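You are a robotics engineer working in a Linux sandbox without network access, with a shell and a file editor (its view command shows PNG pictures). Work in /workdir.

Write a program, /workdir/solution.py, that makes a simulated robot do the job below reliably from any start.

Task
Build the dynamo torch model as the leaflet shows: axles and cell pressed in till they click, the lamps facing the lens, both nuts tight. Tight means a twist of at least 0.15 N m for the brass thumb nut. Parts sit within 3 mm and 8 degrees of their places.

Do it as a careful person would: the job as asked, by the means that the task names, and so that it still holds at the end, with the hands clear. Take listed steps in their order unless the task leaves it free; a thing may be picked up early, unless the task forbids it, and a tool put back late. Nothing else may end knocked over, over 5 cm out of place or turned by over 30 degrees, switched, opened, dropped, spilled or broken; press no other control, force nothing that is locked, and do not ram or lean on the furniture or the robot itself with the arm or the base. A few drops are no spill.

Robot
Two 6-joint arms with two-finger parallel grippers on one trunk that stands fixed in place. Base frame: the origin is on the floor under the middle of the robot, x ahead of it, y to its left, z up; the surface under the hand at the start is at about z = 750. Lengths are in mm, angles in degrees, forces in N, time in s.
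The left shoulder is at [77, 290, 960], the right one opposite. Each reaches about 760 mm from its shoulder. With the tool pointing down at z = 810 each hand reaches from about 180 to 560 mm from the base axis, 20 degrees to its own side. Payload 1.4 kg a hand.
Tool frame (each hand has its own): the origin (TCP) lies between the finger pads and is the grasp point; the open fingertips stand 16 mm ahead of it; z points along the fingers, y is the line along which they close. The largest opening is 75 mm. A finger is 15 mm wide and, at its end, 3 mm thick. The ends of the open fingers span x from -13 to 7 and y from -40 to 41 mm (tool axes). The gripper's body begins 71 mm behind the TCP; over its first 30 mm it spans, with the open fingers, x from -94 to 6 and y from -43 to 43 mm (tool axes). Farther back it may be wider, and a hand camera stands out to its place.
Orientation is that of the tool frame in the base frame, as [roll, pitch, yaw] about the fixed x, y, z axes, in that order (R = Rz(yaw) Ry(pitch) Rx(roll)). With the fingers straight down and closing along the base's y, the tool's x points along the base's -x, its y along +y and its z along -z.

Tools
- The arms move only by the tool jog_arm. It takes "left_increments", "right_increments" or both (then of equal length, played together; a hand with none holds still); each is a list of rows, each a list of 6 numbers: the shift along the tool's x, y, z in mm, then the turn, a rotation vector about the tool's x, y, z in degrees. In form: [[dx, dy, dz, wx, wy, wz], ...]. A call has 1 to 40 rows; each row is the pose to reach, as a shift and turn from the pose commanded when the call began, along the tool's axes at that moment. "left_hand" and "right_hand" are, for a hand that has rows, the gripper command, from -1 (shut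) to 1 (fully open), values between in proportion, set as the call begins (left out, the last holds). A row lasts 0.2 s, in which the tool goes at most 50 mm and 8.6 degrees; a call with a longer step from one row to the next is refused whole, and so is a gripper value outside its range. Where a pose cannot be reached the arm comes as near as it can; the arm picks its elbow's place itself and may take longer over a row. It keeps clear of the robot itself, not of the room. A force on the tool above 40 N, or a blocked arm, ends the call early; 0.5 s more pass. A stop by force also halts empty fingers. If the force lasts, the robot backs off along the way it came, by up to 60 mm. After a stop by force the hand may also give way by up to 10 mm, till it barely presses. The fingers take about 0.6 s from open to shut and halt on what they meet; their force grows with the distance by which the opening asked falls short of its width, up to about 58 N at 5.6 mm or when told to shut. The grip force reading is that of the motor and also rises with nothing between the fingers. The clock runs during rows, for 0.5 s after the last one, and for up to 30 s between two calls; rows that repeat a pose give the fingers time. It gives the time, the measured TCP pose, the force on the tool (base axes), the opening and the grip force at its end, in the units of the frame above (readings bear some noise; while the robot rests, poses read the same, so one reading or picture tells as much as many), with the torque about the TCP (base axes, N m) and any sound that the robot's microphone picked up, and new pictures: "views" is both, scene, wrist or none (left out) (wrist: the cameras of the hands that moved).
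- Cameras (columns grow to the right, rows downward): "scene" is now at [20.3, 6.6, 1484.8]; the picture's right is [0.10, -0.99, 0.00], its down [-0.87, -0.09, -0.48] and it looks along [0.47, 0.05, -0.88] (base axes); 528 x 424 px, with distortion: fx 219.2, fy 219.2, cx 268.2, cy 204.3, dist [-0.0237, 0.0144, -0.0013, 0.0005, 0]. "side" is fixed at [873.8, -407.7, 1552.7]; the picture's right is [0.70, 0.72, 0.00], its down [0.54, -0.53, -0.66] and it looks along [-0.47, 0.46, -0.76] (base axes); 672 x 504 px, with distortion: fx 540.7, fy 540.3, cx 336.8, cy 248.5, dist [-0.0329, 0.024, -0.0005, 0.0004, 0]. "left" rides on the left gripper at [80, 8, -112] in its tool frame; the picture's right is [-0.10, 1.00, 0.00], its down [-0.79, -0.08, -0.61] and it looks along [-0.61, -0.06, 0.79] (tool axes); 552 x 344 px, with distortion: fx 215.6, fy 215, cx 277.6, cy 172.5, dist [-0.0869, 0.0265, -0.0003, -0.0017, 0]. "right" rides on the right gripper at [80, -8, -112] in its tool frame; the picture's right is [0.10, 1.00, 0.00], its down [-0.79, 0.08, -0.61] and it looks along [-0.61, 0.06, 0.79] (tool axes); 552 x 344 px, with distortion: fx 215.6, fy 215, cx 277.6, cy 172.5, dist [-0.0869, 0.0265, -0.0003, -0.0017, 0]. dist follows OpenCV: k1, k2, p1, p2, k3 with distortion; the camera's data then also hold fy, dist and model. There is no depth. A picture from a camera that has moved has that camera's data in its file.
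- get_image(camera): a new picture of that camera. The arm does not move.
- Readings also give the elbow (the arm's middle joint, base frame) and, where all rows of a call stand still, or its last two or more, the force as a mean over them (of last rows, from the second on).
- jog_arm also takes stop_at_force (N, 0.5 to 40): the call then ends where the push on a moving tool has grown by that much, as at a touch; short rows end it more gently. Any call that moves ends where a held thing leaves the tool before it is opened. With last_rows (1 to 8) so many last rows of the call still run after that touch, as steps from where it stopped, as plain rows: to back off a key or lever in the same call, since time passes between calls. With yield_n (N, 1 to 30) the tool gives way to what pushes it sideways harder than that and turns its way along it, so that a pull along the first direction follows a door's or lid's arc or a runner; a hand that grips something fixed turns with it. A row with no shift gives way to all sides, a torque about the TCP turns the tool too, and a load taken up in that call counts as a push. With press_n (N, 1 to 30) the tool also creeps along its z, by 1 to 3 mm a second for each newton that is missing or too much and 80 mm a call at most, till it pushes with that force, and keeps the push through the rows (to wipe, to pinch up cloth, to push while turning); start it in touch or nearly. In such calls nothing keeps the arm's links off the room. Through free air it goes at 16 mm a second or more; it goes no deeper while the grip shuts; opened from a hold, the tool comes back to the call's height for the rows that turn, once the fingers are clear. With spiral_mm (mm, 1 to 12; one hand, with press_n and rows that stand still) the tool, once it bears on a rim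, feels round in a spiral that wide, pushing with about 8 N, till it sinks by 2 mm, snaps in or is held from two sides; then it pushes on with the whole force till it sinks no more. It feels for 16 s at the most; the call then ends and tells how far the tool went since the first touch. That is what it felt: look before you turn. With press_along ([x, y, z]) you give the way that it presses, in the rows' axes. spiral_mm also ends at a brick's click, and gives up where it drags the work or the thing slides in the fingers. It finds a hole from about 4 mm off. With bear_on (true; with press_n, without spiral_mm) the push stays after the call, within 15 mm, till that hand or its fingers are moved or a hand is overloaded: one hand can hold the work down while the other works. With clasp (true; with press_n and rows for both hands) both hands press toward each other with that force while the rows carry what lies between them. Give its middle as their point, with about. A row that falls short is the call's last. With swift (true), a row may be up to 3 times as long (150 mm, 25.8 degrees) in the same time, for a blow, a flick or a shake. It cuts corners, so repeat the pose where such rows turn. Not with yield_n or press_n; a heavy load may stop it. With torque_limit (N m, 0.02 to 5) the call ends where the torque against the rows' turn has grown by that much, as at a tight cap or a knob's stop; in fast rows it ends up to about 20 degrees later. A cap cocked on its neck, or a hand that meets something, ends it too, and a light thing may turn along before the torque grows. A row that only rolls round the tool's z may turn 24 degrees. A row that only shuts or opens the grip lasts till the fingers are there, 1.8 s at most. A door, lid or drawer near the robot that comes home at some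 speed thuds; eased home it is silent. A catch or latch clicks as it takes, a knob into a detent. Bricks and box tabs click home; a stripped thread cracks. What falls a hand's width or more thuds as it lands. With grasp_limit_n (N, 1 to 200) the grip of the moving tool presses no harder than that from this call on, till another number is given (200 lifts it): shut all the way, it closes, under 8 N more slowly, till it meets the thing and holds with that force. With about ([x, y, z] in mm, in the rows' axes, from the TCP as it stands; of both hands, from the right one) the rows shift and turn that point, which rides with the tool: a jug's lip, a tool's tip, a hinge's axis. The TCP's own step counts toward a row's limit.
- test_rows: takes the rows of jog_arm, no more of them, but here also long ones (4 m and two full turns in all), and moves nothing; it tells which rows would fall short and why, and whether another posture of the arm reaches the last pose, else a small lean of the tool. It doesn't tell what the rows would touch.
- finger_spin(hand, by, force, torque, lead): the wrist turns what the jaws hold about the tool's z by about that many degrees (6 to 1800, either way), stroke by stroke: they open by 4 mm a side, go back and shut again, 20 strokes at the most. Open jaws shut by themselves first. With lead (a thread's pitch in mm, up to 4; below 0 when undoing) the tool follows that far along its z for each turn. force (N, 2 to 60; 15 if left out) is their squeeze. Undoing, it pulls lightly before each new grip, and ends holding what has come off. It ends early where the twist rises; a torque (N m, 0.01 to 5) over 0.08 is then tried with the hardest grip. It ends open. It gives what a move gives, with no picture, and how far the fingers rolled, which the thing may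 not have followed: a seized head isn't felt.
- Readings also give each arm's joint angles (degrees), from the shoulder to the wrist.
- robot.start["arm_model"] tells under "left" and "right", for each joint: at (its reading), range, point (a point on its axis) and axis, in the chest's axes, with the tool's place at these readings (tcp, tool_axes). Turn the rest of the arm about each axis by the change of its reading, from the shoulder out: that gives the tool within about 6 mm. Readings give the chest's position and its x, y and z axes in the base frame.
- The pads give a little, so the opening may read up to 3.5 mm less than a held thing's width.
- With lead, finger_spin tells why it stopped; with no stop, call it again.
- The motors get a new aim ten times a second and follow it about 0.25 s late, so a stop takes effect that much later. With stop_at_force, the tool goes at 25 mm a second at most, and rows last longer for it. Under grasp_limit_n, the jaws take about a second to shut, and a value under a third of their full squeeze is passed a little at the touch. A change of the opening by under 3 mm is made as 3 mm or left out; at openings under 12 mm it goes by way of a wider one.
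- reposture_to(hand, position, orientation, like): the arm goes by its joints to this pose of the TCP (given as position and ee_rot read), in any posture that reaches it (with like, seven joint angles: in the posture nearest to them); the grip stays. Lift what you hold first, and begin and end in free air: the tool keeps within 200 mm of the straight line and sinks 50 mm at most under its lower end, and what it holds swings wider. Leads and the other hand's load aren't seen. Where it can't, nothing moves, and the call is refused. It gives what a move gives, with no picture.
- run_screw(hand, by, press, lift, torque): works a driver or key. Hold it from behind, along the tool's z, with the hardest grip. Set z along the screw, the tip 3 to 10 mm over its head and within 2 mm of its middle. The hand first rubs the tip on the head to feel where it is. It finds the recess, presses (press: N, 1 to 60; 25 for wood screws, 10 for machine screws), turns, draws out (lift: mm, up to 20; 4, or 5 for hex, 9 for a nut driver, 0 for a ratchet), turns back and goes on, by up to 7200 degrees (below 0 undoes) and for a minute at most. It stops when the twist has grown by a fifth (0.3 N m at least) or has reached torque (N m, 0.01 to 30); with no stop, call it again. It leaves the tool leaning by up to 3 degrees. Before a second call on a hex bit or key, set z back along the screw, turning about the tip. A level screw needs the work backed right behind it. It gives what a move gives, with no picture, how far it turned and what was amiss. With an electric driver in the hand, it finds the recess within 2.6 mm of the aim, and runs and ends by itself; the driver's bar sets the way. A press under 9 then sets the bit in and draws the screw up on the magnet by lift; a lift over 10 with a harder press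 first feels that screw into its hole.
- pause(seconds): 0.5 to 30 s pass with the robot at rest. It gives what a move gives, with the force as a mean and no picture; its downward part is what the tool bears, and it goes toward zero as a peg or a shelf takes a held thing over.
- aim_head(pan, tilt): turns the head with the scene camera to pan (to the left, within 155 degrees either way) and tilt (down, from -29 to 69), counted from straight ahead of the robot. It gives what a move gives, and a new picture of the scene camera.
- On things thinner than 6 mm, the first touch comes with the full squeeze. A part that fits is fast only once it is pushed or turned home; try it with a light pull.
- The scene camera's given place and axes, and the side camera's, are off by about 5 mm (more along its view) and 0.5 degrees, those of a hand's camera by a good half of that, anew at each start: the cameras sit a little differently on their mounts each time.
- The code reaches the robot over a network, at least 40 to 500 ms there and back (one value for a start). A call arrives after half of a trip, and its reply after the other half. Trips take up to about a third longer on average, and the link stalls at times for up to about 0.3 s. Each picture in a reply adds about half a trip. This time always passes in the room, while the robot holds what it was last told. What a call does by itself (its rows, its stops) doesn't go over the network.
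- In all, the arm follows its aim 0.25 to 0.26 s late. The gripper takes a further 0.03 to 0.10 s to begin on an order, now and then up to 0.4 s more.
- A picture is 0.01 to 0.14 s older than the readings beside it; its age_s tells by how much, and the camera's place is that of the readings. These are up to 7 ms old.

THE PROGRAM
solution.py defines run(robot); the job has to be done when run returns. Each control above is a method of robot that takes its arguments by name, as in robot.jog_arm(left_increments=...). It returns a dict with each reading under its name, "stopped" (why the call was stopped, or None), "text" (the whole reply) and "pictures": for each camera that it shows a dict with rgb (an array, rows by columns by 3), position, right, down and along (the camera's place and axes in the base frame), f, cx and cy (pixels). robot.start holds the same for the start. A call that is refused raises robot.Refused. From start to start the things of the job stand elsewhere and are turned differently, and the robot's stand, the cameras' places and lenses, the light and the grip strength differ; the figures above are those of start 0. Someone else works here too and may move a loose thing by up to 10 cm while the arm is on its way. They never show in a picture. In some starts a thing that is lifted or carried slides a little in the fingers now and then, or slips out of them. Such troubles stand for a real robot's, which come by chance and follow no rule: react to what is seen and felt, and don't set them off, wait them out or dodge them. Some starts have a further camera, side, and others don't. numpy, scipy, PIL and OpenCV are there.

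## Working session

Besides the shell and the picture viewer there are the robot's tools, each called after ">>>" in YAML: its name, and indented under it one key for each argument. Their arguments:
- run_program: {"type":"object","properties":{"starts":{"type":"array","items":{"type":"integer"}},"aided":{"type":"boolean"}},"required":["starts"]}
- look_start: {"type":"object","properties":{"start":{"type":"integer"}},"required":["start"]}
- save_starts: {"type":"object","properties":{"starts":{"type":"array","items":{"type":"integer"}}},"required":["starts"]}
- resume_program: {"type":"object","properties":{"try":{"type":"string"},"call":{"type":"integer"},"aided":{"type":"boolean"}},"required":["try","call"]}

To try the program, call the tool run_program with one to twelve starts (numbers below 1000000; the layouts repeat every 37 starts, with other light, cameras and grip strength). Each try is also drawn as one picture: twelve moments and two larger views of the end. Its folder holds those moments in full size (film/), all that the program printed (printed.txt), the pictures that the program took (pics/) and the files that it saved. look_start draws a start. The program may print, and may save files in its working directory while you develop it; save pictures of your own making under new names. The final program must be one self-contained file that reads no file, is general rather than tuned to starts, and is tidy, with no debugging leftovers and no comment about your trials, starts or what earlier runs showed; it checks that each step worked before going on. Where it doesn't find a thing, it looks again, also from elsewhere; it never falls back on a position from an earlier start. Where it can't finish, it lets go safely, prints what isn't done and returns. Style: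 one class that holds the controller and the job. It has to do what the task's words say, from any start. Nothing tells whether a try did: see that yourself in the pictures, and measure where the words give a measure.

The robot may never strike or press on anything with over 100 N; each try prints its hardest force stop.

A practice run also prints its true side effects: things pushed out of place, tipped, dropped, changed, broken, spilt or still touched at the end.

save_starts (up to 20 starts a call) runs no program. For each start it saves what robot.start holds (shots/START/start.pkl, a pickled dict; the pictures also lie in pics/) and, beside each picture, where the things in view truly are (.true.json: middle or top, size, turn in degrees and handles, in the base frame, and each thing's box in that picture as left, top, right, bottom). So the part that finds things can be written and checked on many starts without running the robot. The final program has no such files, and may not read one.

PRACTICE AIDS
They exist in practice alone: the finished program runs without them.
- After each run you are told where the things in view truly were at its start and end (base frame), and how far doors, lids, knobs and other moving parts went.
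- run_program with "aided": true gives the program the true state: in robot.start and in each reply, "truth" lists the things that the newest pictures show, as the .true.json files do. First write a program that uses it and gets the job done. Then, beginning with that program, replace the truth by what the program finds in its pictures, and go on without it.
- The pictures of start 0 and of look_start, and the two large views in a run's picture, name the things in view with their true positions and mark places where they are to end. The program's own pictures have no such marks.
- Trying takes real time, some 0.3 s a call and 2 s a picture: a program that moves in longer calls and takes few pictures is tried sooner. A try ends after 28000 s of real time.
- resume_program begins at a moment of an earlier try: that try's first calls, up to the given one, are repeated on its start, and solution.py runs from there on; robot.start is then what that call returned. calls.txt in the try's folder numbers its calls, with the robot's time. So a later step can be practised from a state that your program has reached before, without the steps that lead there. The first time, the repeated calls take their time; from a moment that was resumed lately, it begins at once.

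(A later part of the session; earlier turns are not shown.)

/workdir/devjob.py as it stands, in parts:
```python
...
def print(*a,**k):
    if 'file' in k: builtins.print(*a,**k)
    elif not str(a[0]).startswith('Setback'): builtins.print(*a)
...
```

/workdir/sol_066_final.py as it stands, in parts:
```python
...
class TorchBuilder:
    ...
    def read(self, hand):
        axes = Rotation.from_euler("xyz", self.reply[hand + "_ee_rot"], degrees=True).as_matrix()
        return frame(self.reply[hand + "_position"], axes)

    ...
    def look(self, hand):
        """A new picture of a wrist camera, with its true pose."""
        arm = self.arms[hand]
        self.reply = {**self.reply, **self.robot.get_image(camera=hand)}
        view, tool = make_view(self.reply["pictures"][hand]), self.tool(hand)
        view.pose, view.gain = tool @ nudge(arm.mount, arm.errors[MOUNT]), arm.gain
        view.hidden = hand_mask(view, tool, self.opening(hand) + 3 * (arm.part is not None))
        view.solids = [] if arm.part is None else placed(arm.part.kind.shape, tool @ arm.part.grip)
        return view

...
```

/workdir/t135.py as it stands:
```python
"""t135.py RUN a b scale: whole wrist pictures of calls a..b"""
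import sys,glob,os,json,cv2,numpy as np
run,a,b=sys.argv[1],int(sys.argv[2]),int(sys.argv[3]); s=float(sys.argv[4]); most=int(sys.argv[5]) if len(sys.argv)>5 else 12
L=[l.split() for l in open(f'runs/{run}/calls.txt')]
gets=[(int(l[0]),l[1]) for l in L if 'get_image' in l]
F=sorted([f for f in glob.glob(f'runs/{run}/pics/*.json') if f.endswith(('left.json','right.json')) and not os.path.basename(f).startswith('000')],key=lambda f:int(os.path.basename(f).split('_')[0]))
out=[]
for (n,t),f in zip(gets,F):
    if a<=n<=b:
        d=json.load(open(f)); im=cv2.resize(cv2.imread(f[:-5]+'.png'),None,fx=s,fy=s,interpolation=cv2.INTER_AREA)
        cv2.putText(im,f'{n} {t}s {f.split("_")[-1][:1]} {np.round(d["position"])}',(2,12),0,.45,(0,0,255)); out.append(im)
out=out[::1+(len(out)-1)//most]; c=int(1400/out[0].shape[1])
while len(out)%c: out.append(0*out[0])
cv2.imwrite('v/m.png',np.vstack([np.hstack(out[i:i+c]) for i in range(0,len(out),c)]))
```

>>> run_program:
  starts: [376,234,235,236,237,238,239,240,241,242]
  aided: false

```text
start 376: the program ran to its end; ended at 2381 s after 1342 calls; force stops 0; side effects: none; picture: runs/066_start376/film.png
truly, at the start (base frame, mm): torch model case middle [311.0, 51.0, 805.0], turned 90.0 degrees; toothed lever middle [257.0, 284.0, 765.0], turned 89.0 degrees; black pinion middle [277.0, 417.0, 772.0], turned 109.0 degrees; copper coil middle [360.0, 255.0, 766.0], turned 72.0 degrees; model flywheel middle [517.0, 231.0, 766.0], turned -105.0 degrees; short white pinion middle [181.0, 249.0, 762.0], turned -168.0 degrees; yellow gear middle [467.0, 365.0, 769.0], turned -90.0 degrees; red switch block middle [201.0, -186.0, 770.0], turned 85.0 degrees; lamp board middle [339.0, -150.0, 780.0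], turned -93.0 degrees; model reflector middle [337.0, -230.0, 778.0], turned -90.0 degrees; model lens middle [337.0, -295.0, 780.0], turned -90.0 degrees; spacer sleeve middle [274.0, -178.0, 784.0], turned 157.0 degrees; spacer sleeve middle [245.0, -237.0, 784.0], turned -34.0 degrees; clear cover middle [492.0, 45.0, 776.0], turned -90.0 degrees; steel axle middle [487.0, -170.0, 787.0], turned -90.0 degrees; steel axle middle [487.0, -225.0, 787.0], turned -90.0 degrees
truly, at the end (base frame, mm): torch model case middle [311.0, 51.0, 805.0], turned 90.0 degrees; toothed lever middle [335.0, 13.0, 791.0], turned 89.0 degrees; black pinion middle [294.0, -19.0, 798.0], turned -129.0 degrees; copper coil middle [280.0, 34.0, 792.0], turned -89.0 degrees; model flywheel middle [279.0, 33.0, 803.0], turned 0.0 degrees; short white pinion middle [280.0, 34.0, 816.0], turned 142.0 degrees; yellow gear middle [294.0, -19.0, 819.0], turned 179.0 degrees; red switch block middle [336.0, 108.0, 796.0], turned 89.0 degrees; lamp board middle [300.0, 140.0, 806.0], turned 90.0 degrees; model reflector middle [300.0, 163.0, 804.0], turned 90.0 degrees; model lens middle [300.0, 184.0, 806.0], turned 90.0 degrees; spacer sleeve middle [299.0, 113.0, 810.0], turned 111.0 degrees; spacer sleeve middle [298.0, -76.0, 810.0], turned 38.0 degrees; clear cover middle [299.0, 18.0, 836.0], turned -91.0 degrees; steel axle middle [335.0, 66.0, 805.0], turned -76.0 degrees; steel axle middle [280.0, 33.0, 805.0], turned -75.0 degrees
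Setback at 462 s: the coil slipped out of the fingers
Setback at 880 s: no way to move the white pinion
Setback at 896 s: no way to move the white pinion
Setback at 1074 s: the switch is no longer where it was
Setback at 1093 s: the switch is no longer where it was
The torch is built.

start 234: the program ran to its end; ended at 2610 s after 1822 calls; force stops 0; side effects: none; picture: runs/066_start234/film.png
truly, at the start (base frame, mm): torch model case middle [401.0, 149.0, 805.0], turned -78.0 degrees; toothed lever middle [341.0, 415.0, 765.0], turned 63.0 degrees; black pinion middle [448.0, 469.0, 772.0], turned -54.0 degrees; copper coil middle [492.0, 360.0, 766.0], turned -90.0 degrees; model flywheel middle [618.0, 363.0, 766.0], turned -144.0 degrees; short white pinion middle [482.0, 408.0, 767.0], turned -87.0 degrees; yellow gear middle [567.0, 465.0, 769.0], turned -90.0 degrees; red switch block middle [302.0, -53.0, 770.0], turned 179.0 degrees; lamp board middle [470.0, -85.0, 780.0], turned 81.0 degrees; model reflector middle [437.0, -130.0, 778.0], turned -90.0 degrees; model lens middle [437.0, -195.0, 780.0], turned -90.0 degrees; spacer sleeve middle [376.0, -68.0, 784.0], turned -25.0 degrees; spacer sleeve middle [404.0, -230.0, 784.0], turned 107.0 degrees; clear cover middle [592.0, 145.0, 776.0], turned -90.0 degrees; steel axle middle [587.0, -70.0, 787.0], turned -90.0 degrees; steel axle middle [587.0, -125.0, 787.0], turned -90.0 degrees
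truly, at the end (base frame, mm): torch model case middle [401.0, 148.0, 805.0], turned -78.0 degrees; toothed lever middle [369.0, 180.0, 791.0], turned -79.0 degrees; black pinion middle [403.0, 220.0, 798.0], turned -27.0 degrees; copper coil middle [428.0, 171.0, 792.0], turned 51.0 degrees; model flywheel middle [428.0, 172.0, 803.0], turned -27.0 degrees; short white pinion middle [427.0, 172.0, 816.0], turned 119.0 degrees; yellow gear middle [402.0, 220.0, 819.0], turned 102.0 degrees; red switch block middle [389.0, 86.0, 796.0], turned -78.0 degrees; lamp board middle [431.0, 64.0, 806.0], turned -78.0 degrees; model reflector middle [435.0, 41.0, 804.0], turned -79.0 degrees; model lens middle [439.0, 20.0, 806.0], turned -79.0 degrees; spacer sleeve middle [387.0, 275.0, 810.0], turned 57.0 degrees; spacer sleeve middle [425.0, 90.0, 810.0], turned 13.0 degrees; clear cover middle [406.0, 182.0, 836.0], turned -79.0 degrees; steel axle middle [403.0, 220.0, 805.0], turned -59.0 degrees; steel axle middle [428.0, 172.0, 805.0], turned -31.0 degrees
Setback at 437 s: the coil is no longer where it was
Setback at 1066 s: the lever did not go in
Setback at 1113 s: the lever slipped out of the fingers
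Setback at 1641 s: the lamp board did not go in
Setback at 1774 s: the lens is no longer where it was
Setback at 2029 s: the cover did not go in
The torch is built.

start 235: the program ran to its end; ended at 2164 s after 1252 calls; force stops 0; side effects: none; picture: runs/066_start235/film.png
truly, at the start (base frame, mm): torch model case middle [393.0, 141.0, 805.0], turned -91.0 degrees; toothed lever middle [290.0, 391.0, 765.0], turned 117.0 degrees; black pinion middle [416.0, 473.0, 772.0], turned -73.0 degrees; copper coil middle [451.0, 406.0, 766.0], turned 126.0 degrees; model flywheel middle [574.0, 301.0, 765.0], turned 26.0 degrees; short white pinion middle [279.0, 156.0, 767.0], turned 117.0 degrees; yellow gear middle [559.0, 401.0, 769.0], turned -10.0 degrees; red switch block middle [246.0, -72.0, 770.0], turned 44.0 degrees; lamp board middle [302.0, -63.0, 780.0], turned -39.0 degrees; model reflector middle [431.0, -145.0, 778.0], turned -136.0 degrees; model lens middle [372.0, -199.0, 780.0], turned -91.0 degrees; spacer sleeve middle [525.0, -48.0, 784.0], turned 27.0 degrees; spacer sleeve middle [235.0, -121.0, 784.0], turned -91.0 degrees; clear cover middle [530.0, 140.0, 776.0], turned -91.0 degrees; steel axle middle [523.0, -75.0, 787.0], turned -91.0 degrees; steel axle middle [523.0, -130.0, 787.0], turned -91.0 degrees
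truly, at the end (base frame, mm): torch model case middle [393.0, 141.0, 805.0], turned -91.0 degrees; toothed lever middle [369.0, 179.0, 791.0], turned -91.0 degrees; black pinion middle [410.0, 211.0, 798.0], turned -15.0 degrees; copper coil middle [425.0, 158.0, 792.0], turned 65.0 degrees; model flywheel middle [424.0, 159.0, 803.0], turned -120.0 degrees; short white pinion middle [424.0, 159.0, 816.0], turned 101.0 degrees; yellow gear middle [410.0, 211.0, 819.0], turned -146.0 degrees; red switch block middle [368.0, 83.0, 796.0], turned -91.0 degrees; lamp board middle [404.0, 52.0, 806.0], turned -91.0 degrees; model reflector middle [403.0, 29.0, 804.0], turned -91.0 degrees; model lens middle [404.0, 7.0, 806.0], turned -90.0 degrees; spacer sleeve middle [404.0, 79.0, 810.0], turned 41.0 degrees; spacer sleeve middle [406.0, 268.0, 810.0], turned 3.0 degrees; clear cover middle [405.0, 173.0, 836.0], turned -91.0 degrees; steel axle middle [410.0, 211.0, 805.0], turned 59.0 degrees; steel axle middle [369.0, 126.0, 805.0], turned -44.0 degrees
Setback at 717 s: the lever is no longer where it was
Setback at 781 s: the lever was not caught
The torch is built.

start 236: the program ran to its end; ended at 1706 s after 1141 calls; force stops 0; side effects: none; picture: runs/066_start236/film.png
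truly, at the start (base frame, mm): torch model case middle [405.0, 95.0, 805.0], turned -90.0 degrees; toothed lever middle [316.0, 363.0, 765.0], turned -90.0 degrees; black pinion middle [417.0, 472.0, 772.0], turned -27.0 degrees; copper coil middle [429.0, 302.0, 766.0], turned -40.0 degrees; model flywheel middle [509.0, 317.0, 766.0], turned -180.0 degrees; short white pinion middle [531.0, 254.0, 767.0], turned 84.0 degrees; yellow gear middle [517.0, 415.0, 769.0], turned -90.0 degrees; red switch block middle [271.0, -26.0, 770.0], turned 58.0 degrees; lamp board middle [431.0, -142.0, 780.0], turned 158.0 degrees; model reflector middle [286.0, -172.0, 778.0], turned 40.0 degrees; model lens middle [387.0, -245.0, 780.0], turned -90.0 degrees; spacer sleeve middle [337.0, -120.0, 784.0], turned -20.0 degrees; spacer sleeve middle [532.0, -293.0, 774.0], turned 126.0 degrees; clear cover middle [542.0, 95.0, 776.0], turned -90.0 degrees; steel axle middle [537.0, -120.0, 787.0], turned -90.0 degrees; steel axle middle [537.0, -175.0, 787.0], turned -90.0 degrees
truly, at the end (base frame, mm): torch model case middle [405.0, 95.0, 805.0], turned -90.0 degrees; toothed lever middle [380.0, 133.0, 791.0], turned -90.0 degrees; black pinion middle [422.0, 165.0, 798.0], turned 49.0 degrees; copper coil middle [436.0, 113.0, 792.0], turned -175.0 degrees; model flywheel middle [436.0, 112.0, 803.0], turned 135.0 degrees; short white pinion middle [436.0, 112.0, 816.0], turned -96.0 degrees; yellow gear middle [422.0, 166.0, 819.0], turned -45.0 degrees; red switch block middle [380.0, 37.0, 796.0], turned 90.0 degrees; lamp board middle [416.0, 6.0, 806.0], turned -90.0 degrees; model reflector middle [416.0, -16.0, 804.0], turned -90.0 degrees; model lens middle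 [416.0, -38.0, 806.0], turned -90.0 degrees; spacer sleeve middle [417.0, 223.0, 810.0], turned -125.0 degrees; spacer sleeve middle [416.0, 33.0, 810.0], turned 173.0 degrees; clear cover middle [416.0, 128.0, 836.0], turned -90.0 degrees; steel axle middle [422.0, 165.0, 805.0], turned -31.0 degrees; steel axle middle [381.0, 80.0, 805.0], turned -60.0 degrees
The torch is built.

start 237: the program ran to its end; ended at 2095 s after 1222 calls; force stops 0; side effects: none; picture: runs/066_start237/film.png
truly, at the start (base frame, mm): torch model case middle [355.0, 95.0, 805.0], turned -90.0 degrees; toothed lever middle [237.0, 370.0, 765.0], turned 129.0 degrees; black pinion middle [367.0, 435.0, 772.0], turned -90.0 degrees; copper coil middle [198.0, 118.0, 766.0], turned -76.0 degrees; model flywheel middle [498.0, 286.0, 766.0], turned 17.0 degrees; short white pinion middle [394.0, 377.0, 767.0], turned -3.0 degrees; yellow gear middle [467.0, 415.0, 769.0], turned -90.0 degrees; red switch block middle [210.0, -141.0, 770.0], turned -146.0 degrees; lamp board middle [294.0, -127.0, 780.0], turned 27.0 degrees; model reflector middle [437.0, -242.0, 778.0], turned 58.0 degrees; model lens middle [337.0, -245.0, 780.0], turned -90.0 degrees; spacer sleeve middle [388.0, -141.0, 784.0], turned 68.0 degrees; spacer sleeve middle [445.0, -168.0, 784.0], turned 24.0 degrees; clear cover middle [492.0, 95.0, 776.0], turned -90.0 degrees; steel axle middle [487.0, -120.0, 787.0], turned -90.0 degrees; steel axle middle [487.0, -175.0, 787.0], turned -90.0 degrees
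truly, at the end (base frame, mm): torch model case middle [354.0, 95.0, 805.0], turned -90.0 degrees; toothed lever middle [330.0, 132.0, 791.0], turned -91.0 degrees; black pinion middle [371.0, 165.0, 798.0], turned -90.0 degrees; copper coil middle [386.0, 113.0, 792.0], turned -167.0 degrees; model flywheel middle [385.0, 113.0, 803.0], turned 31.0 degrees; short white pinion middle [385.0, 113.0, 816.0], turned -92.0 degrees; yellow gear middle [371.0, 165.0, 819.0], turned -135.0 degrees; red switch block middle [331.0, 38.0, 796.0], turned -90.0 degrees; lamp board middle [366.0, 7.0, 806.0], turned -90.0 degrees; model reflector middle [366.0, -16.0, 804.0], turned -90.0 degrees; model lens middle [367.0, -38.0, 806.0], turned -90.0 degrees; spacer sleeve middle [367.0, 224.0, 810.0], turned 110.0 degrees; spacer sleeve middle [367.0, 33.0, 810.0], turned -156.0 degrees; clear cover middle [367.0, 128.0, 836.0], turned -90.0 degrees; steel axle middle [330.0, 80.0, 805.0], turned 139.0 degrees; steel axle middle [386.0, 113.0, 805.0], turned -30.0 degrees
Setback at 586 s: the coil is no longer where it was
Setback at 609 s: the coil is no longer where it was
Setback at 1545 s: the nut is no longer where it was
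The torch is built.

start 238: the program ran to its end; ended at 2165 s after 1297 calls; force stops 0; side effects: none; picture: runs/066_start238/film.png
truly, at the start (base frame, mm): torch model case middle [405.0, 195.0, 805.0], turned -90.0 degrees; toothed lever middle [316.0, 463.0, 765.0], turned -90.0 degrees; black pinion middle [213.0, 521.0, 761.0], turned 101.0 degrees; copper coil middle [423.0, 428.0, 766.0], turned -138.0 degrees; model flywheel middle [272.0, 253.0, 766.0], turned -42.0 degrees; short white pinion middle [581.0, 349.0, 767.0], turned -75.0 degrees; yellow gear middle [580.0, 497.0, 769.0], turned -149.0 degrees; red switch block middle [217.0, 80.0, 757.0], turned -93.0 degrees; lamp board middle [412.0, -38.0, 780.0], turned 107.0 degrees; model reflector middle [456.0, -167.0, 778.0], turned 139.0 degrees; model lens middle [387.0, -145.0, 780.0], turned -90.0 degrees; spacer sleeve middle [316.0, -18.0, 784.0], turned -81.0 degrees; spacer sleeve middle [309.0, -148.0, 784.0], turned 105.0 degrees; clear cover middle [542.0, 195.0, 776.0], turned -90.0 degrees; steel axle middle [537.0, -20.0, 787.0], turned -90.0 degrees; steel axle middle [537.0, -75.0, 787.0], turned -90.0 degrees
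truly, at the end (base frame, mm): torch model case middle [405.0, 195.0, 805.0], turned -90.0 degrees; toothed lever middle [381.0, 233.0, 791.0], turned -90.0 degrees; black pinion middle [422.0, 264.0, 798.0], turned 128.0 degrees; copper coil middle [437.0, 213.0, 792.0], turned -122.0 degrees; model flywheel middle [436.0, 213.0, 803.0], turned -117.0 degrees; short white pinion middle [436.0, 213.0, 816.0], turned -32.0 degrees; yellow gear middle [422.0, 264.0, 819.0], turned 166.0 degrees; red switch block middle [382.0, 138.0, 796.0], turned 90.0 degrees; lamp board middle [417.0, 106.0, 806.0], turned -91.0 degrees; model reflector middle [417.0, 83.0, 804.0], turned -91.0 degrees; model lens middle [416.0, 62.0, 806.0], turned -90.0 degrees; spacer sleeve middle [418.0, 323.0, 810.0], turned -111.0 degrees; spacer sleeve middle [418.0, 133.0, 810.0], turned 138.0 degrees; clear cover middle [418.0, 229.0, 836.0], turned -90.0 degrees; steel axle middle [422.0, 265.0, 805.0], turned -30.0 degrees; steel axle middle [437.0, 213.0, 805.0], turned -48.0 degrees
Setback at 669 s: the black pinion is no longer where it was
Setback at 1306 s: the lens is no longer where it was
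Setback at 1893 s: the nut slipped out of the fingers
The torch is built.

start 239: the program ran to its end; ended at 2424 s after 1379 calls; force stops 0; side effects: none; picture: runs/066_start239/film.png
truly, at the start (base frame, mm): torch model case middle [405.0, 95.0, 805.0], turned -90.0 degrees; toothed lever middle [292.0, 364.0, 765.0], turned 149.0 degrees; black pinion middle [436.0, 501.0, 761.0], turned 18.0 degrees; copper coil middle [433.0, 320.0, 766.0], turned -67.0 degrees; model flywheel middle [553.0, 270.0, 766.0], turned -168.0 degrees; short white pinion middle [420.0, 394.0, 767.0], turned -18.0 degrees; yellow gear middle [517.0, 415.0, 769.0], turned -90.0 degrees; red switch block middle [244.0, -16.0, 770.0], turned 66.0 degrees; lamp board middle [338.0, -105.0, 780.0], turned -88.0 degrees; model reflector middle [364.0, -318.0, 760.0], turned -127.0 degrees; model lens middle [387.0, -245.0, 780.0], turned -90.0 degrees; spacer sleeve middle [472.0, -120.0, 784.0], turned -90.0 degrees; spacer sleeve middle [381.0, -214.0, 784.0], turned 14.0 degrees; clear cover middle [542.0, 95.0, 776.0], turned -90.0 degrees; steel axle middle [537.0, -120.0, 787.0], turned -90.0 degrees; steel axle middle [537.0, -175.0, 787.0], turned -90.0 degrees
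truly, at the end (base frame, mm): torch model case middle [405.0, 95.0, 805.0], turned -90.0 degrees; toothed lever middle [380.0, 133.0, 791.0], turned -90.0 degrees; black pinion middle [422.0, 165.0, 798.0], turned -73.0 degrees; copper coil middle [436.0, 113.0, 792.0], turned -83.0 degrees; model flywheel middle [436.0, 112.0, 803.0], turned -110.0 degrees; short white pinion middle [436.0, 113.0, 816.0], turned -78.0 degrees; yellow gear middle [422.0, 165.0, 819.0], turned 74.0 degrees; red switch block middle [381.0, 37.0, 796.0], turned 90.0 degrees; lamp board middle [416.0, 6.0, 806.0], turned -90.0 degrees; model reflector middle [416.0, -17.0, 804.0], turned -90.0 degrees; model lens middle [416.0, -38.0, 806.0], turned -90.0 degrees; spacer sleeve middle [418.0, 223.0, 810.0], turned -88.0 degrees; spacer sleeve middle [417.0, 33.0, 810.0], turned 39.0 degrees; clear cover middle [417.0, 128.0, 836.0], turned -90.0 degrees; steel axle middle [381.0, 80.0, 805.0], turned 152.0 degrees; steel axle middle [422.0, 165.0, 805.0], turned -61.0 degrees
Setback at 702 s: the lever slipped out of the fingers
Setback at 1834 s: the nut is no longer where it was
Setback at 2098 s: the nut is no longer where it was
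Setback at 2126 s: the nut slipped out of the fingers
The torch is built.

start 240: the program ran to its end; ended at 2451 s after 1200 calls; force stops 0; side effects: none; picture: runs/066_start240/film.png
truly, at the start (base frame, mm): torch model case middle [405.0, 95.0, 805.0], turned -90.0 degrees; toothed lever middle [275.0, 408.0, 765.0], turned -98.0 degrees; black pinion middle [428.0, 504.0, 761.0], turned -6.0 degrees; copper coil middle [256.0, 178.0, 766.0], turned 4.0 degrees; model flywheel middle [514.0, 323.0, 766.0], turned -67.0 degrees; short white pinion middle [557.0, 257.0, 767.0], turned -13.0 degrees; yellow gear middle [517.0, 415.0, 769.0], turned -90.0 degrees; red switch block middle [268.0, -100.0, 770.0], turned -152.0 degrees; lamp board middle [325.0, -145.0, 780.0], turned -17.0 degrees; model reflector middle [247.0, -284.0, 778.0], turned -89.0 degrees; model lens middle [387.0, -245.0, 780.0], turned -90.0 degrees; spacer sleeve middle [471.0, -101.0, 784.0], turned 32.0 degrees; spacer sleeve middle [253.0, -184.0, 784.0], turned -106.0 degrees; clear cover middle [542.0, 95.0, 776.0], turned -90.0 degrees; steel axle middle [537.0, -120.0, 787.0], turned -90.0 degrees; steel axle middle [537.0, -175.0, 787.0], turned -90.0 degrees
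truly, at the end (base frame, mm): torch model case middle [405.0, 95.0, 805.0], turned -90.0 degrees; toothed lever middle [381.0, 133.0, 791.0], turned -90.0 degrees; black pinion middle [422.0, 165.0, 798.0], turned 71.0 degrees; copper coil middle [436.0, 112.0, 792.0], turned -57.0 degrees; model flywheel middle [436.0, 113.0, 803.0], turned -128.0 degrees; short white pinion middle [436.0, 112.0, 816.0], turned 20.0 degrees; yellow gear middle [421.0, 165.0, 819.0], turned -135.0 degrees; red switch block middle [380.0, 36.0, 796.0], turned -91.0 degrees; lamp board middle [417.0, 6.0, 806.0], turned -90.0 degrees; model reflector middle [416.0, -18.0, 804.0], turned -91.0 degrees; model lens middle [416.0, -39.0, 806.0], turned -91.0 degrees; spacer sleeve middle [416.0, 32.0, 810.0], turned -97.0 degrees; spacer sleeve middle [417.0, 222.0, 810.0], turned -63.0 degrees; clear cover middle [416.0, 128.0, 836.0], turned -90.0 degrees; steel axle middle [381.0, 80.0, 805.0], turned 111.0 degrees; steel axle middle [437.0, 113.0, 805.0], turned 170.0 degrees
Setback at 536 s: the axle slipped out of the fingers
Setback at 567 s: no way to move the axle
Setback at 582 s: no way to move the axle
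Setback at 627 s: the axle slipped out of the fingers
Setback at 1020 s: the black pinion is no longer where it was
The torch is built.

start 241: the program ran to its end; ended at 1767 s after 1126 calls; force stops 0; side effects: none; picture: runs/066_start241/film.png
truly, at the start (base frame, mm): torch model case middle [405.0, 45.0, 805.0], turned -90.0 degrees; toothed lever middle [295.0, 290.0, 765.0], turned 40.0 degrees; black pinion middle [413.0, 422.0, 772.0], turned 95.0 degrees; copper coil middle [450.0, 244.0, 766.0], turned -91.0 degrees; model flywheel middle [544.0, 212.0, 766.0], turned -59.0 degrees; short white pinion middle [417.0, 325.0, 767.0], turned -90.0 degrees; yellow gear middle [517.0, 365.0, 769.0], turned -90.0 degrees; red switch block middle [305.0, -139.0, 770.0], turned -113.0 degrees; lamp board middle [387.0, -169.0, 780.0], turned -90.0 degrees; model reflector middle [251.0, -367.0, 760.0], turned -109.0 degrees; model lens middle [387.0, -295.0, 780.0], turned -90.0 degrees; spacer sleeve middle [501.0, -165.0, 784.0], turned 109.0 degrees; spacer sleeve middle [456.0, -348.0, 774.0], turned 59.0 degrees; clear cover middle [542.0, 45.0, 776.0], turned -90.0 degrees; steel axle middle [537.0, -170.0, 787.0], turned -90.0 degrees; steel axle middle [537.0, -225.0, 787.0], turned -90.0 degrees
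truly, at the end (base frame, mm): torch model case middle [405.0, 45.0, 805.0], turned -90.0 degrees; toothed lever middle [381.0, 83.0, 791.0], turned -91.0 degrees; black pinion middle [422.0, 115.0, 798.0], turned 5.0 degrees; copper coil middle [436.0, 63.0, 792.0], turned -167.0 degrees; model flywheel middle [436.0, 64.0, 803.0], turned -120.0 degrees; short white pinion middle [436.0, 63.0, 816.0], turned 179.0 degrees; yellow gear middle [422.0, 115.0, 819.0], turned 0.0 degrees; red switch block middle [380.0, -13.0, 796.0], turned -90.0 degrees; lamp board middle [416.0, -43.0, 806.0], turned -90.0 degrees; model reflector middle [416.0, -67.0, 804.0], turned -91.0 degrees; model lens middle [415.0, -88.0, 806.0], turned -90.0 degrees; spacer sleeve middle [416.0, -17.0, 810.0], turned -172.0 degrees; spacer sleeve middle [418.0, 173.0, 810.0], turned -2.0 degrees; clear cover middle [417.0, 78.0, 836.0], turned 89.0 degrees; steel axle middle [380.0, 30.0, 805.0], turned 137.0 degrees; steel axle middle [436.0, 63.0, 805.0], turned 147.0 degrees
The torch is built.

start 242: the program ran to its end; ended at 2619 s after 1296 calls; force stops 1, the hardest at 40 N; side effects: none; picture: runs/066_start242/film.png
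truly, at the start (base frame, mm): torch model case middle [455.0, 145.0, 805.0], turned -90.0 degrees; toothed lever middle [370.0, 427.0, 765.0], turned -99.0 degrees; black pinion middle [592.0, 546.0, 761.0], turned -4.0 degrees; copper coil middle [304.0, 238.0, 766.0], turned 95.0 degrees; model flywheel middle [581.0, 323.0, 766.0], turned -76.0 degrees; short white pinion middle [508.0, 446.0, 767.0], turned -102.0 degrees; yellow gear middle [592.0, 428.0, 769.0], turned -103.0 degrees; red switch block middle [303.0, -56.0, 770.0], turned 162.0 degrees; lamp board middle [368.0, -88.0, 780.0], turned 57.0 degrees; model reflector middle [531.0, -269.0, 760.0], turned 91.0 degrees; model lens middle [437.0, -195.0, 780.0], turned -90.0 degrees; spacer sleeve middle [428.0, -47.0, 784.0], turned 79.0 degrees; spacer sleeve middle [491.0, -136.0, 784.0], turned -167.0 degrees; clear cover middle [592.0, 145.0, 776.0], turned -90.0 degrees; steel axle middle [587.0, -70.0, 787.0], turned -90.0 degrees; steel axle middle [587.0, -125.0, 787.0], turned -90.0 degrees
truly, at the end (base frame, mm): torch model case middle [454.0, 145.0, 805.0], turned -90.0 degrees; toothed lever middle [430.0, 183.0, 791.0], turned -90.0 degrees; black pinion middle [471.0, 216.0, 798.0], turned -170.0 degrees; copper coil middle [486.0, 163.0, 792.0], turned 139.0 degrees; model flywheel middle [485.0, 164.0, 803.0], turned 117.0 degrees; short white pinion middle [485.0, 164.0, 816.0], turned -104.0 degrees; yellow gear middle [470.0, 217.0, 819.0], turned 91.0 degrees; red switch block middle [430.0, 88.0, 796.0], turned -90.0 degrees; lamp board middle [466.0, 56.0, 806.0], turned -90.0 degrees; model reflector middle [466.0, 33.0, 804.0], turned -90.0 degrees; model lens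 middle [465.0, 12.0, 806.0], turned -90.0 degrees; spacer sleeve middle [467.0, 273.0, 810.0], turned -40.0 degrees; spacer sleeve middle [466.0, 83.0, 810.0], turned 97.0 degrees; clear cover middle [466.0, 179.0, 836.0], turned -90.0 degrees; steel axle middle [471.0, 216.0, 805.0], turned 2.0 degrees; steel axle middle [486.0, 163.0, 805.0], turned -49.0 degrees
Setback at 968 s: the left arm was stopped: stopped in row 1 (left hand): the force on the tool passed its limit at 40 N (the readings are from after the stop); the commanded pose is now the measured one
Setback at 1136 s: the yellow gear is no longer where it was
The torch is built.
```

```bash
cd /workdir; cmp solution.py runs/066_start376/solution.py && cmp solution.py sol_066_final.py && echo same; A="376:311,51,90 234:401,148,-78 235:393,141,-91 236:405,95,-90 237:354,95,-90 238:405,195,-90 239:405,95,-90 240:405,95,-90 241:405,45,-90 242:454,145,-90"; python t148.py 066 $A && cp v/m.png v/a1.png && cp v/m2.png v/a2.png && python t149.py 066 $A && cp v/m2.png v/a3.png; awk '$2>950 && $2<992' runs/066_start242/calls.txt | tr '\n' ';' | sed 's/ s / /g; s/jog_arm/j/g; s/get_image/IMG/g'; python t135.py 066_start242 $(awk '$2>945{print $1; exit}' runs/066_start242/calls.txt) $(awk '$2>1005{print $1; exit}' runs/066_start242/calls.txt) 0.63 12 && cp v/m.png v/a4.png; echo; grep -c "slipped" runs/066_start*/printed.txt
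```

```text
same
460 950.7 j;461 952.4 j;462 954.6 j;463 955.0 IMG;464 957.4 j;465 960.9 j;466 961.4 IMG;467 963.3 j;468 964.9 j;469 966.1 j;470 967.2 j;471 968.5 j;472 969.8 j;473 971.5 j;474 973.3 j;475 975.5 j;476 975.9 IMG;477 980.1 j;478 980.5 IMG;479 984.5 j;480 985.0 IMG;481 986.7 j;
runs/066_start234/printed.txt:1
runs/066_start235/printed.txt:0
runs/066_start236/printed.txt:0
runs/066_start237/printed.txt:0
runs/066_start238/printed.txt:1
runs/066_start239/printed.txt:2
runs/066_start240/printed.txt:2
runs/066_start241/printed.txt:0
runs/066_start242/printed.txt:0
runs/066_start376/printed.txt:1
```

View /workdir/v/a1.png

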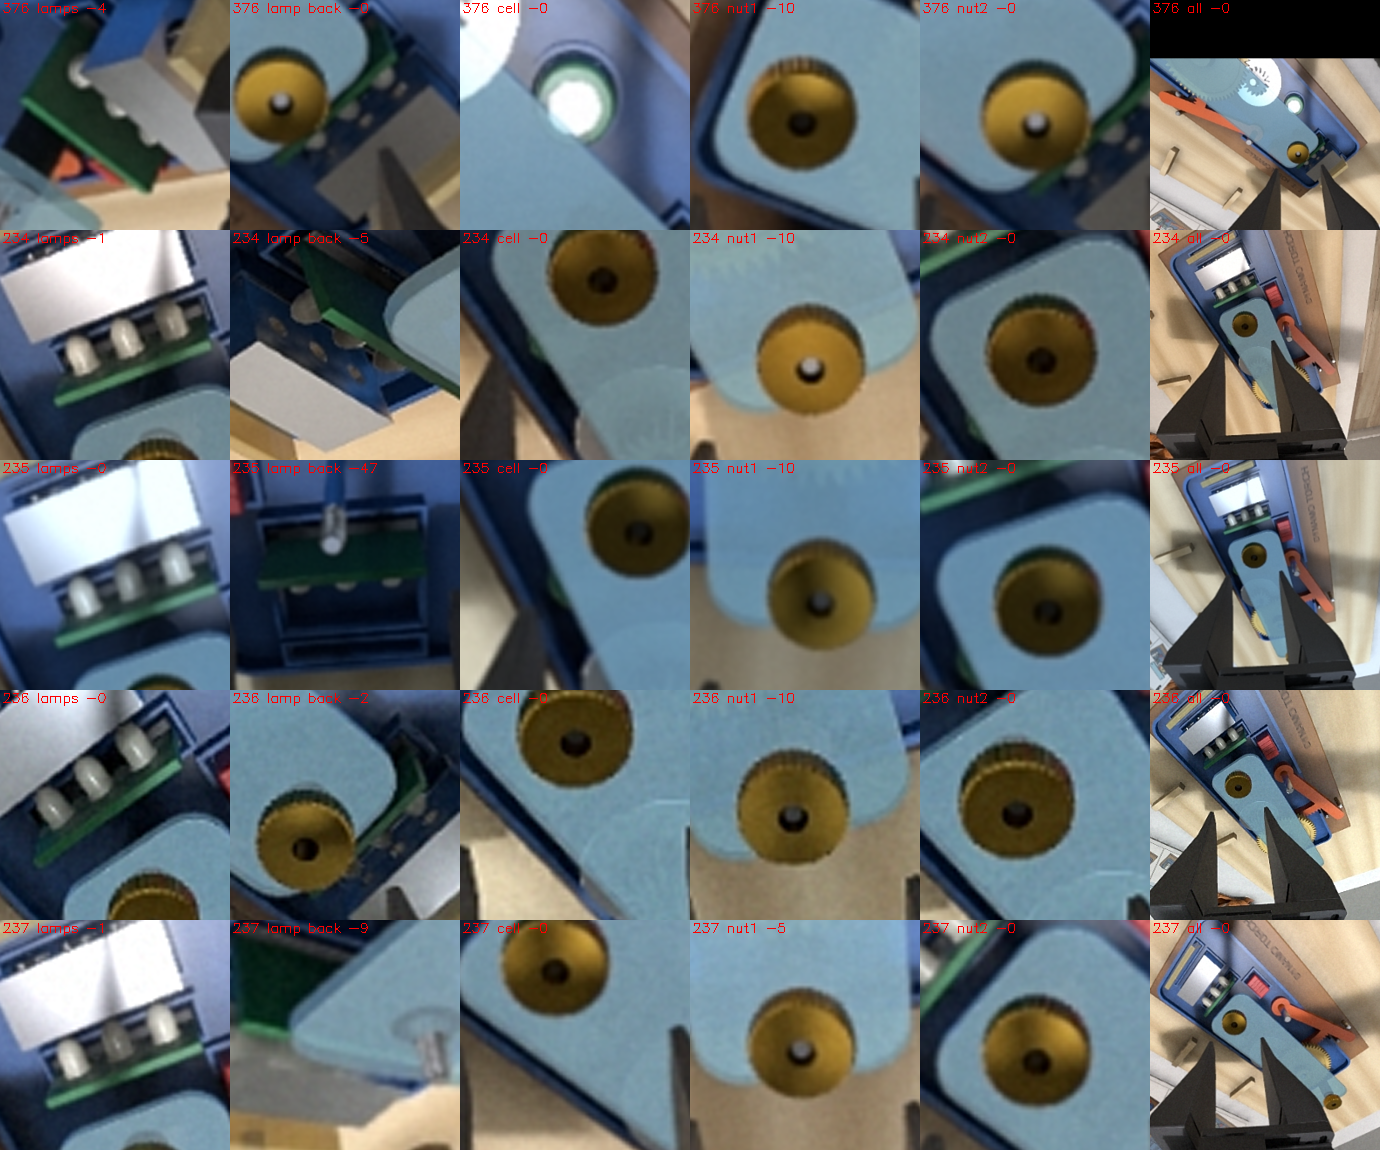

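View /workdir/v/a2.png

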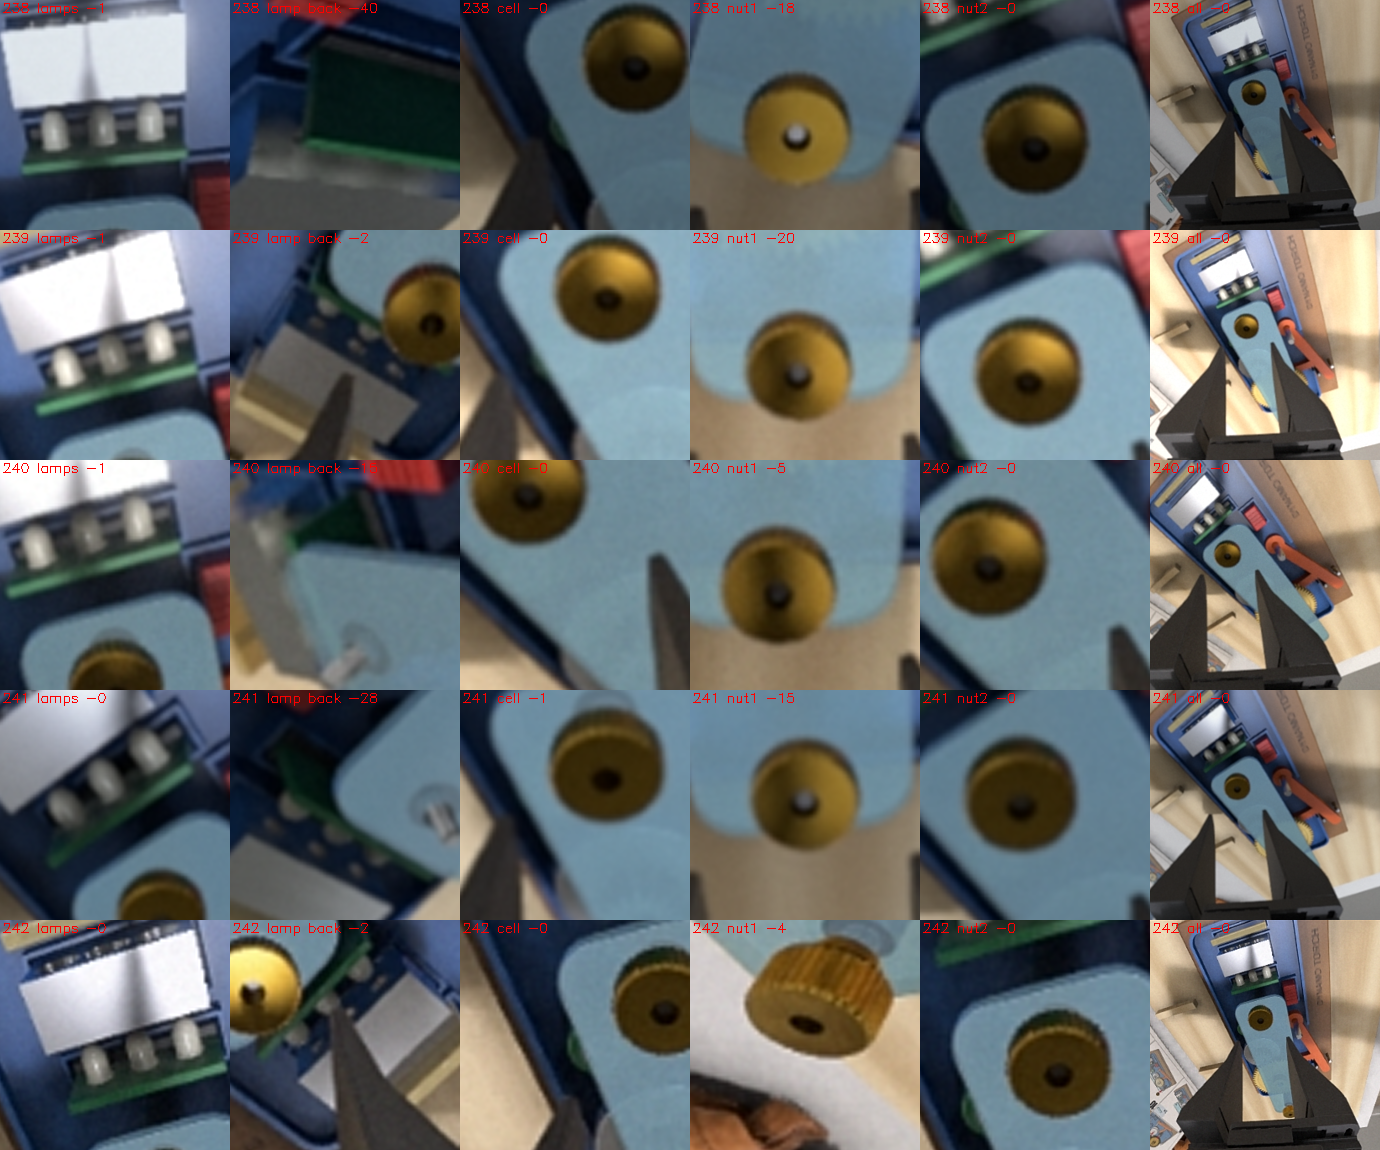

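View /workdir/v/a3.png

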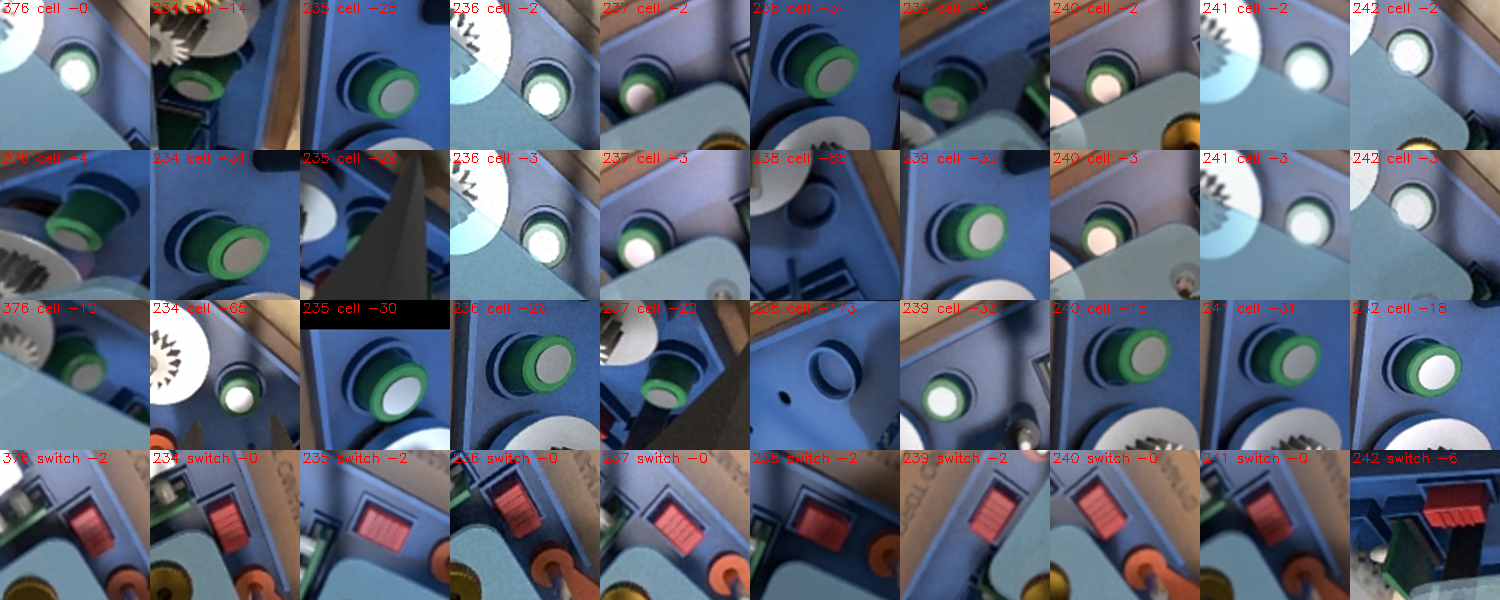

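View /workdir/v/a4.png

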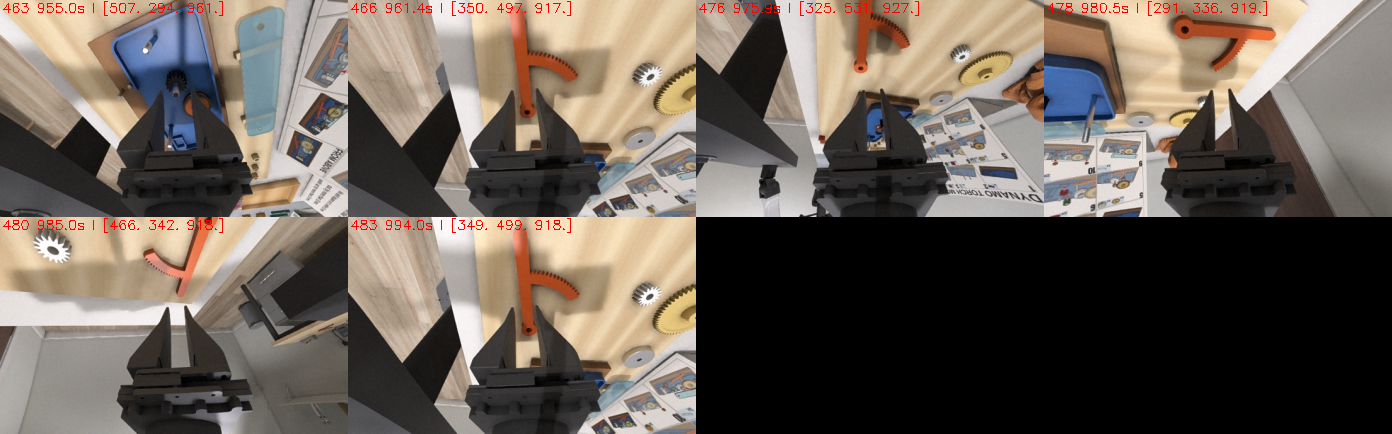

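```bash
cd /workdir && f=$(find . -name 'sol_066_final.py' | head -1) && cmp solution.py "$f" && echo "same as last batch" && python3 -c "import ast;ast.parse(open('solution.py').read());print('parses')" && wc -l solution.py
```

```text
same as last batch
parses
2472 solution.py
```

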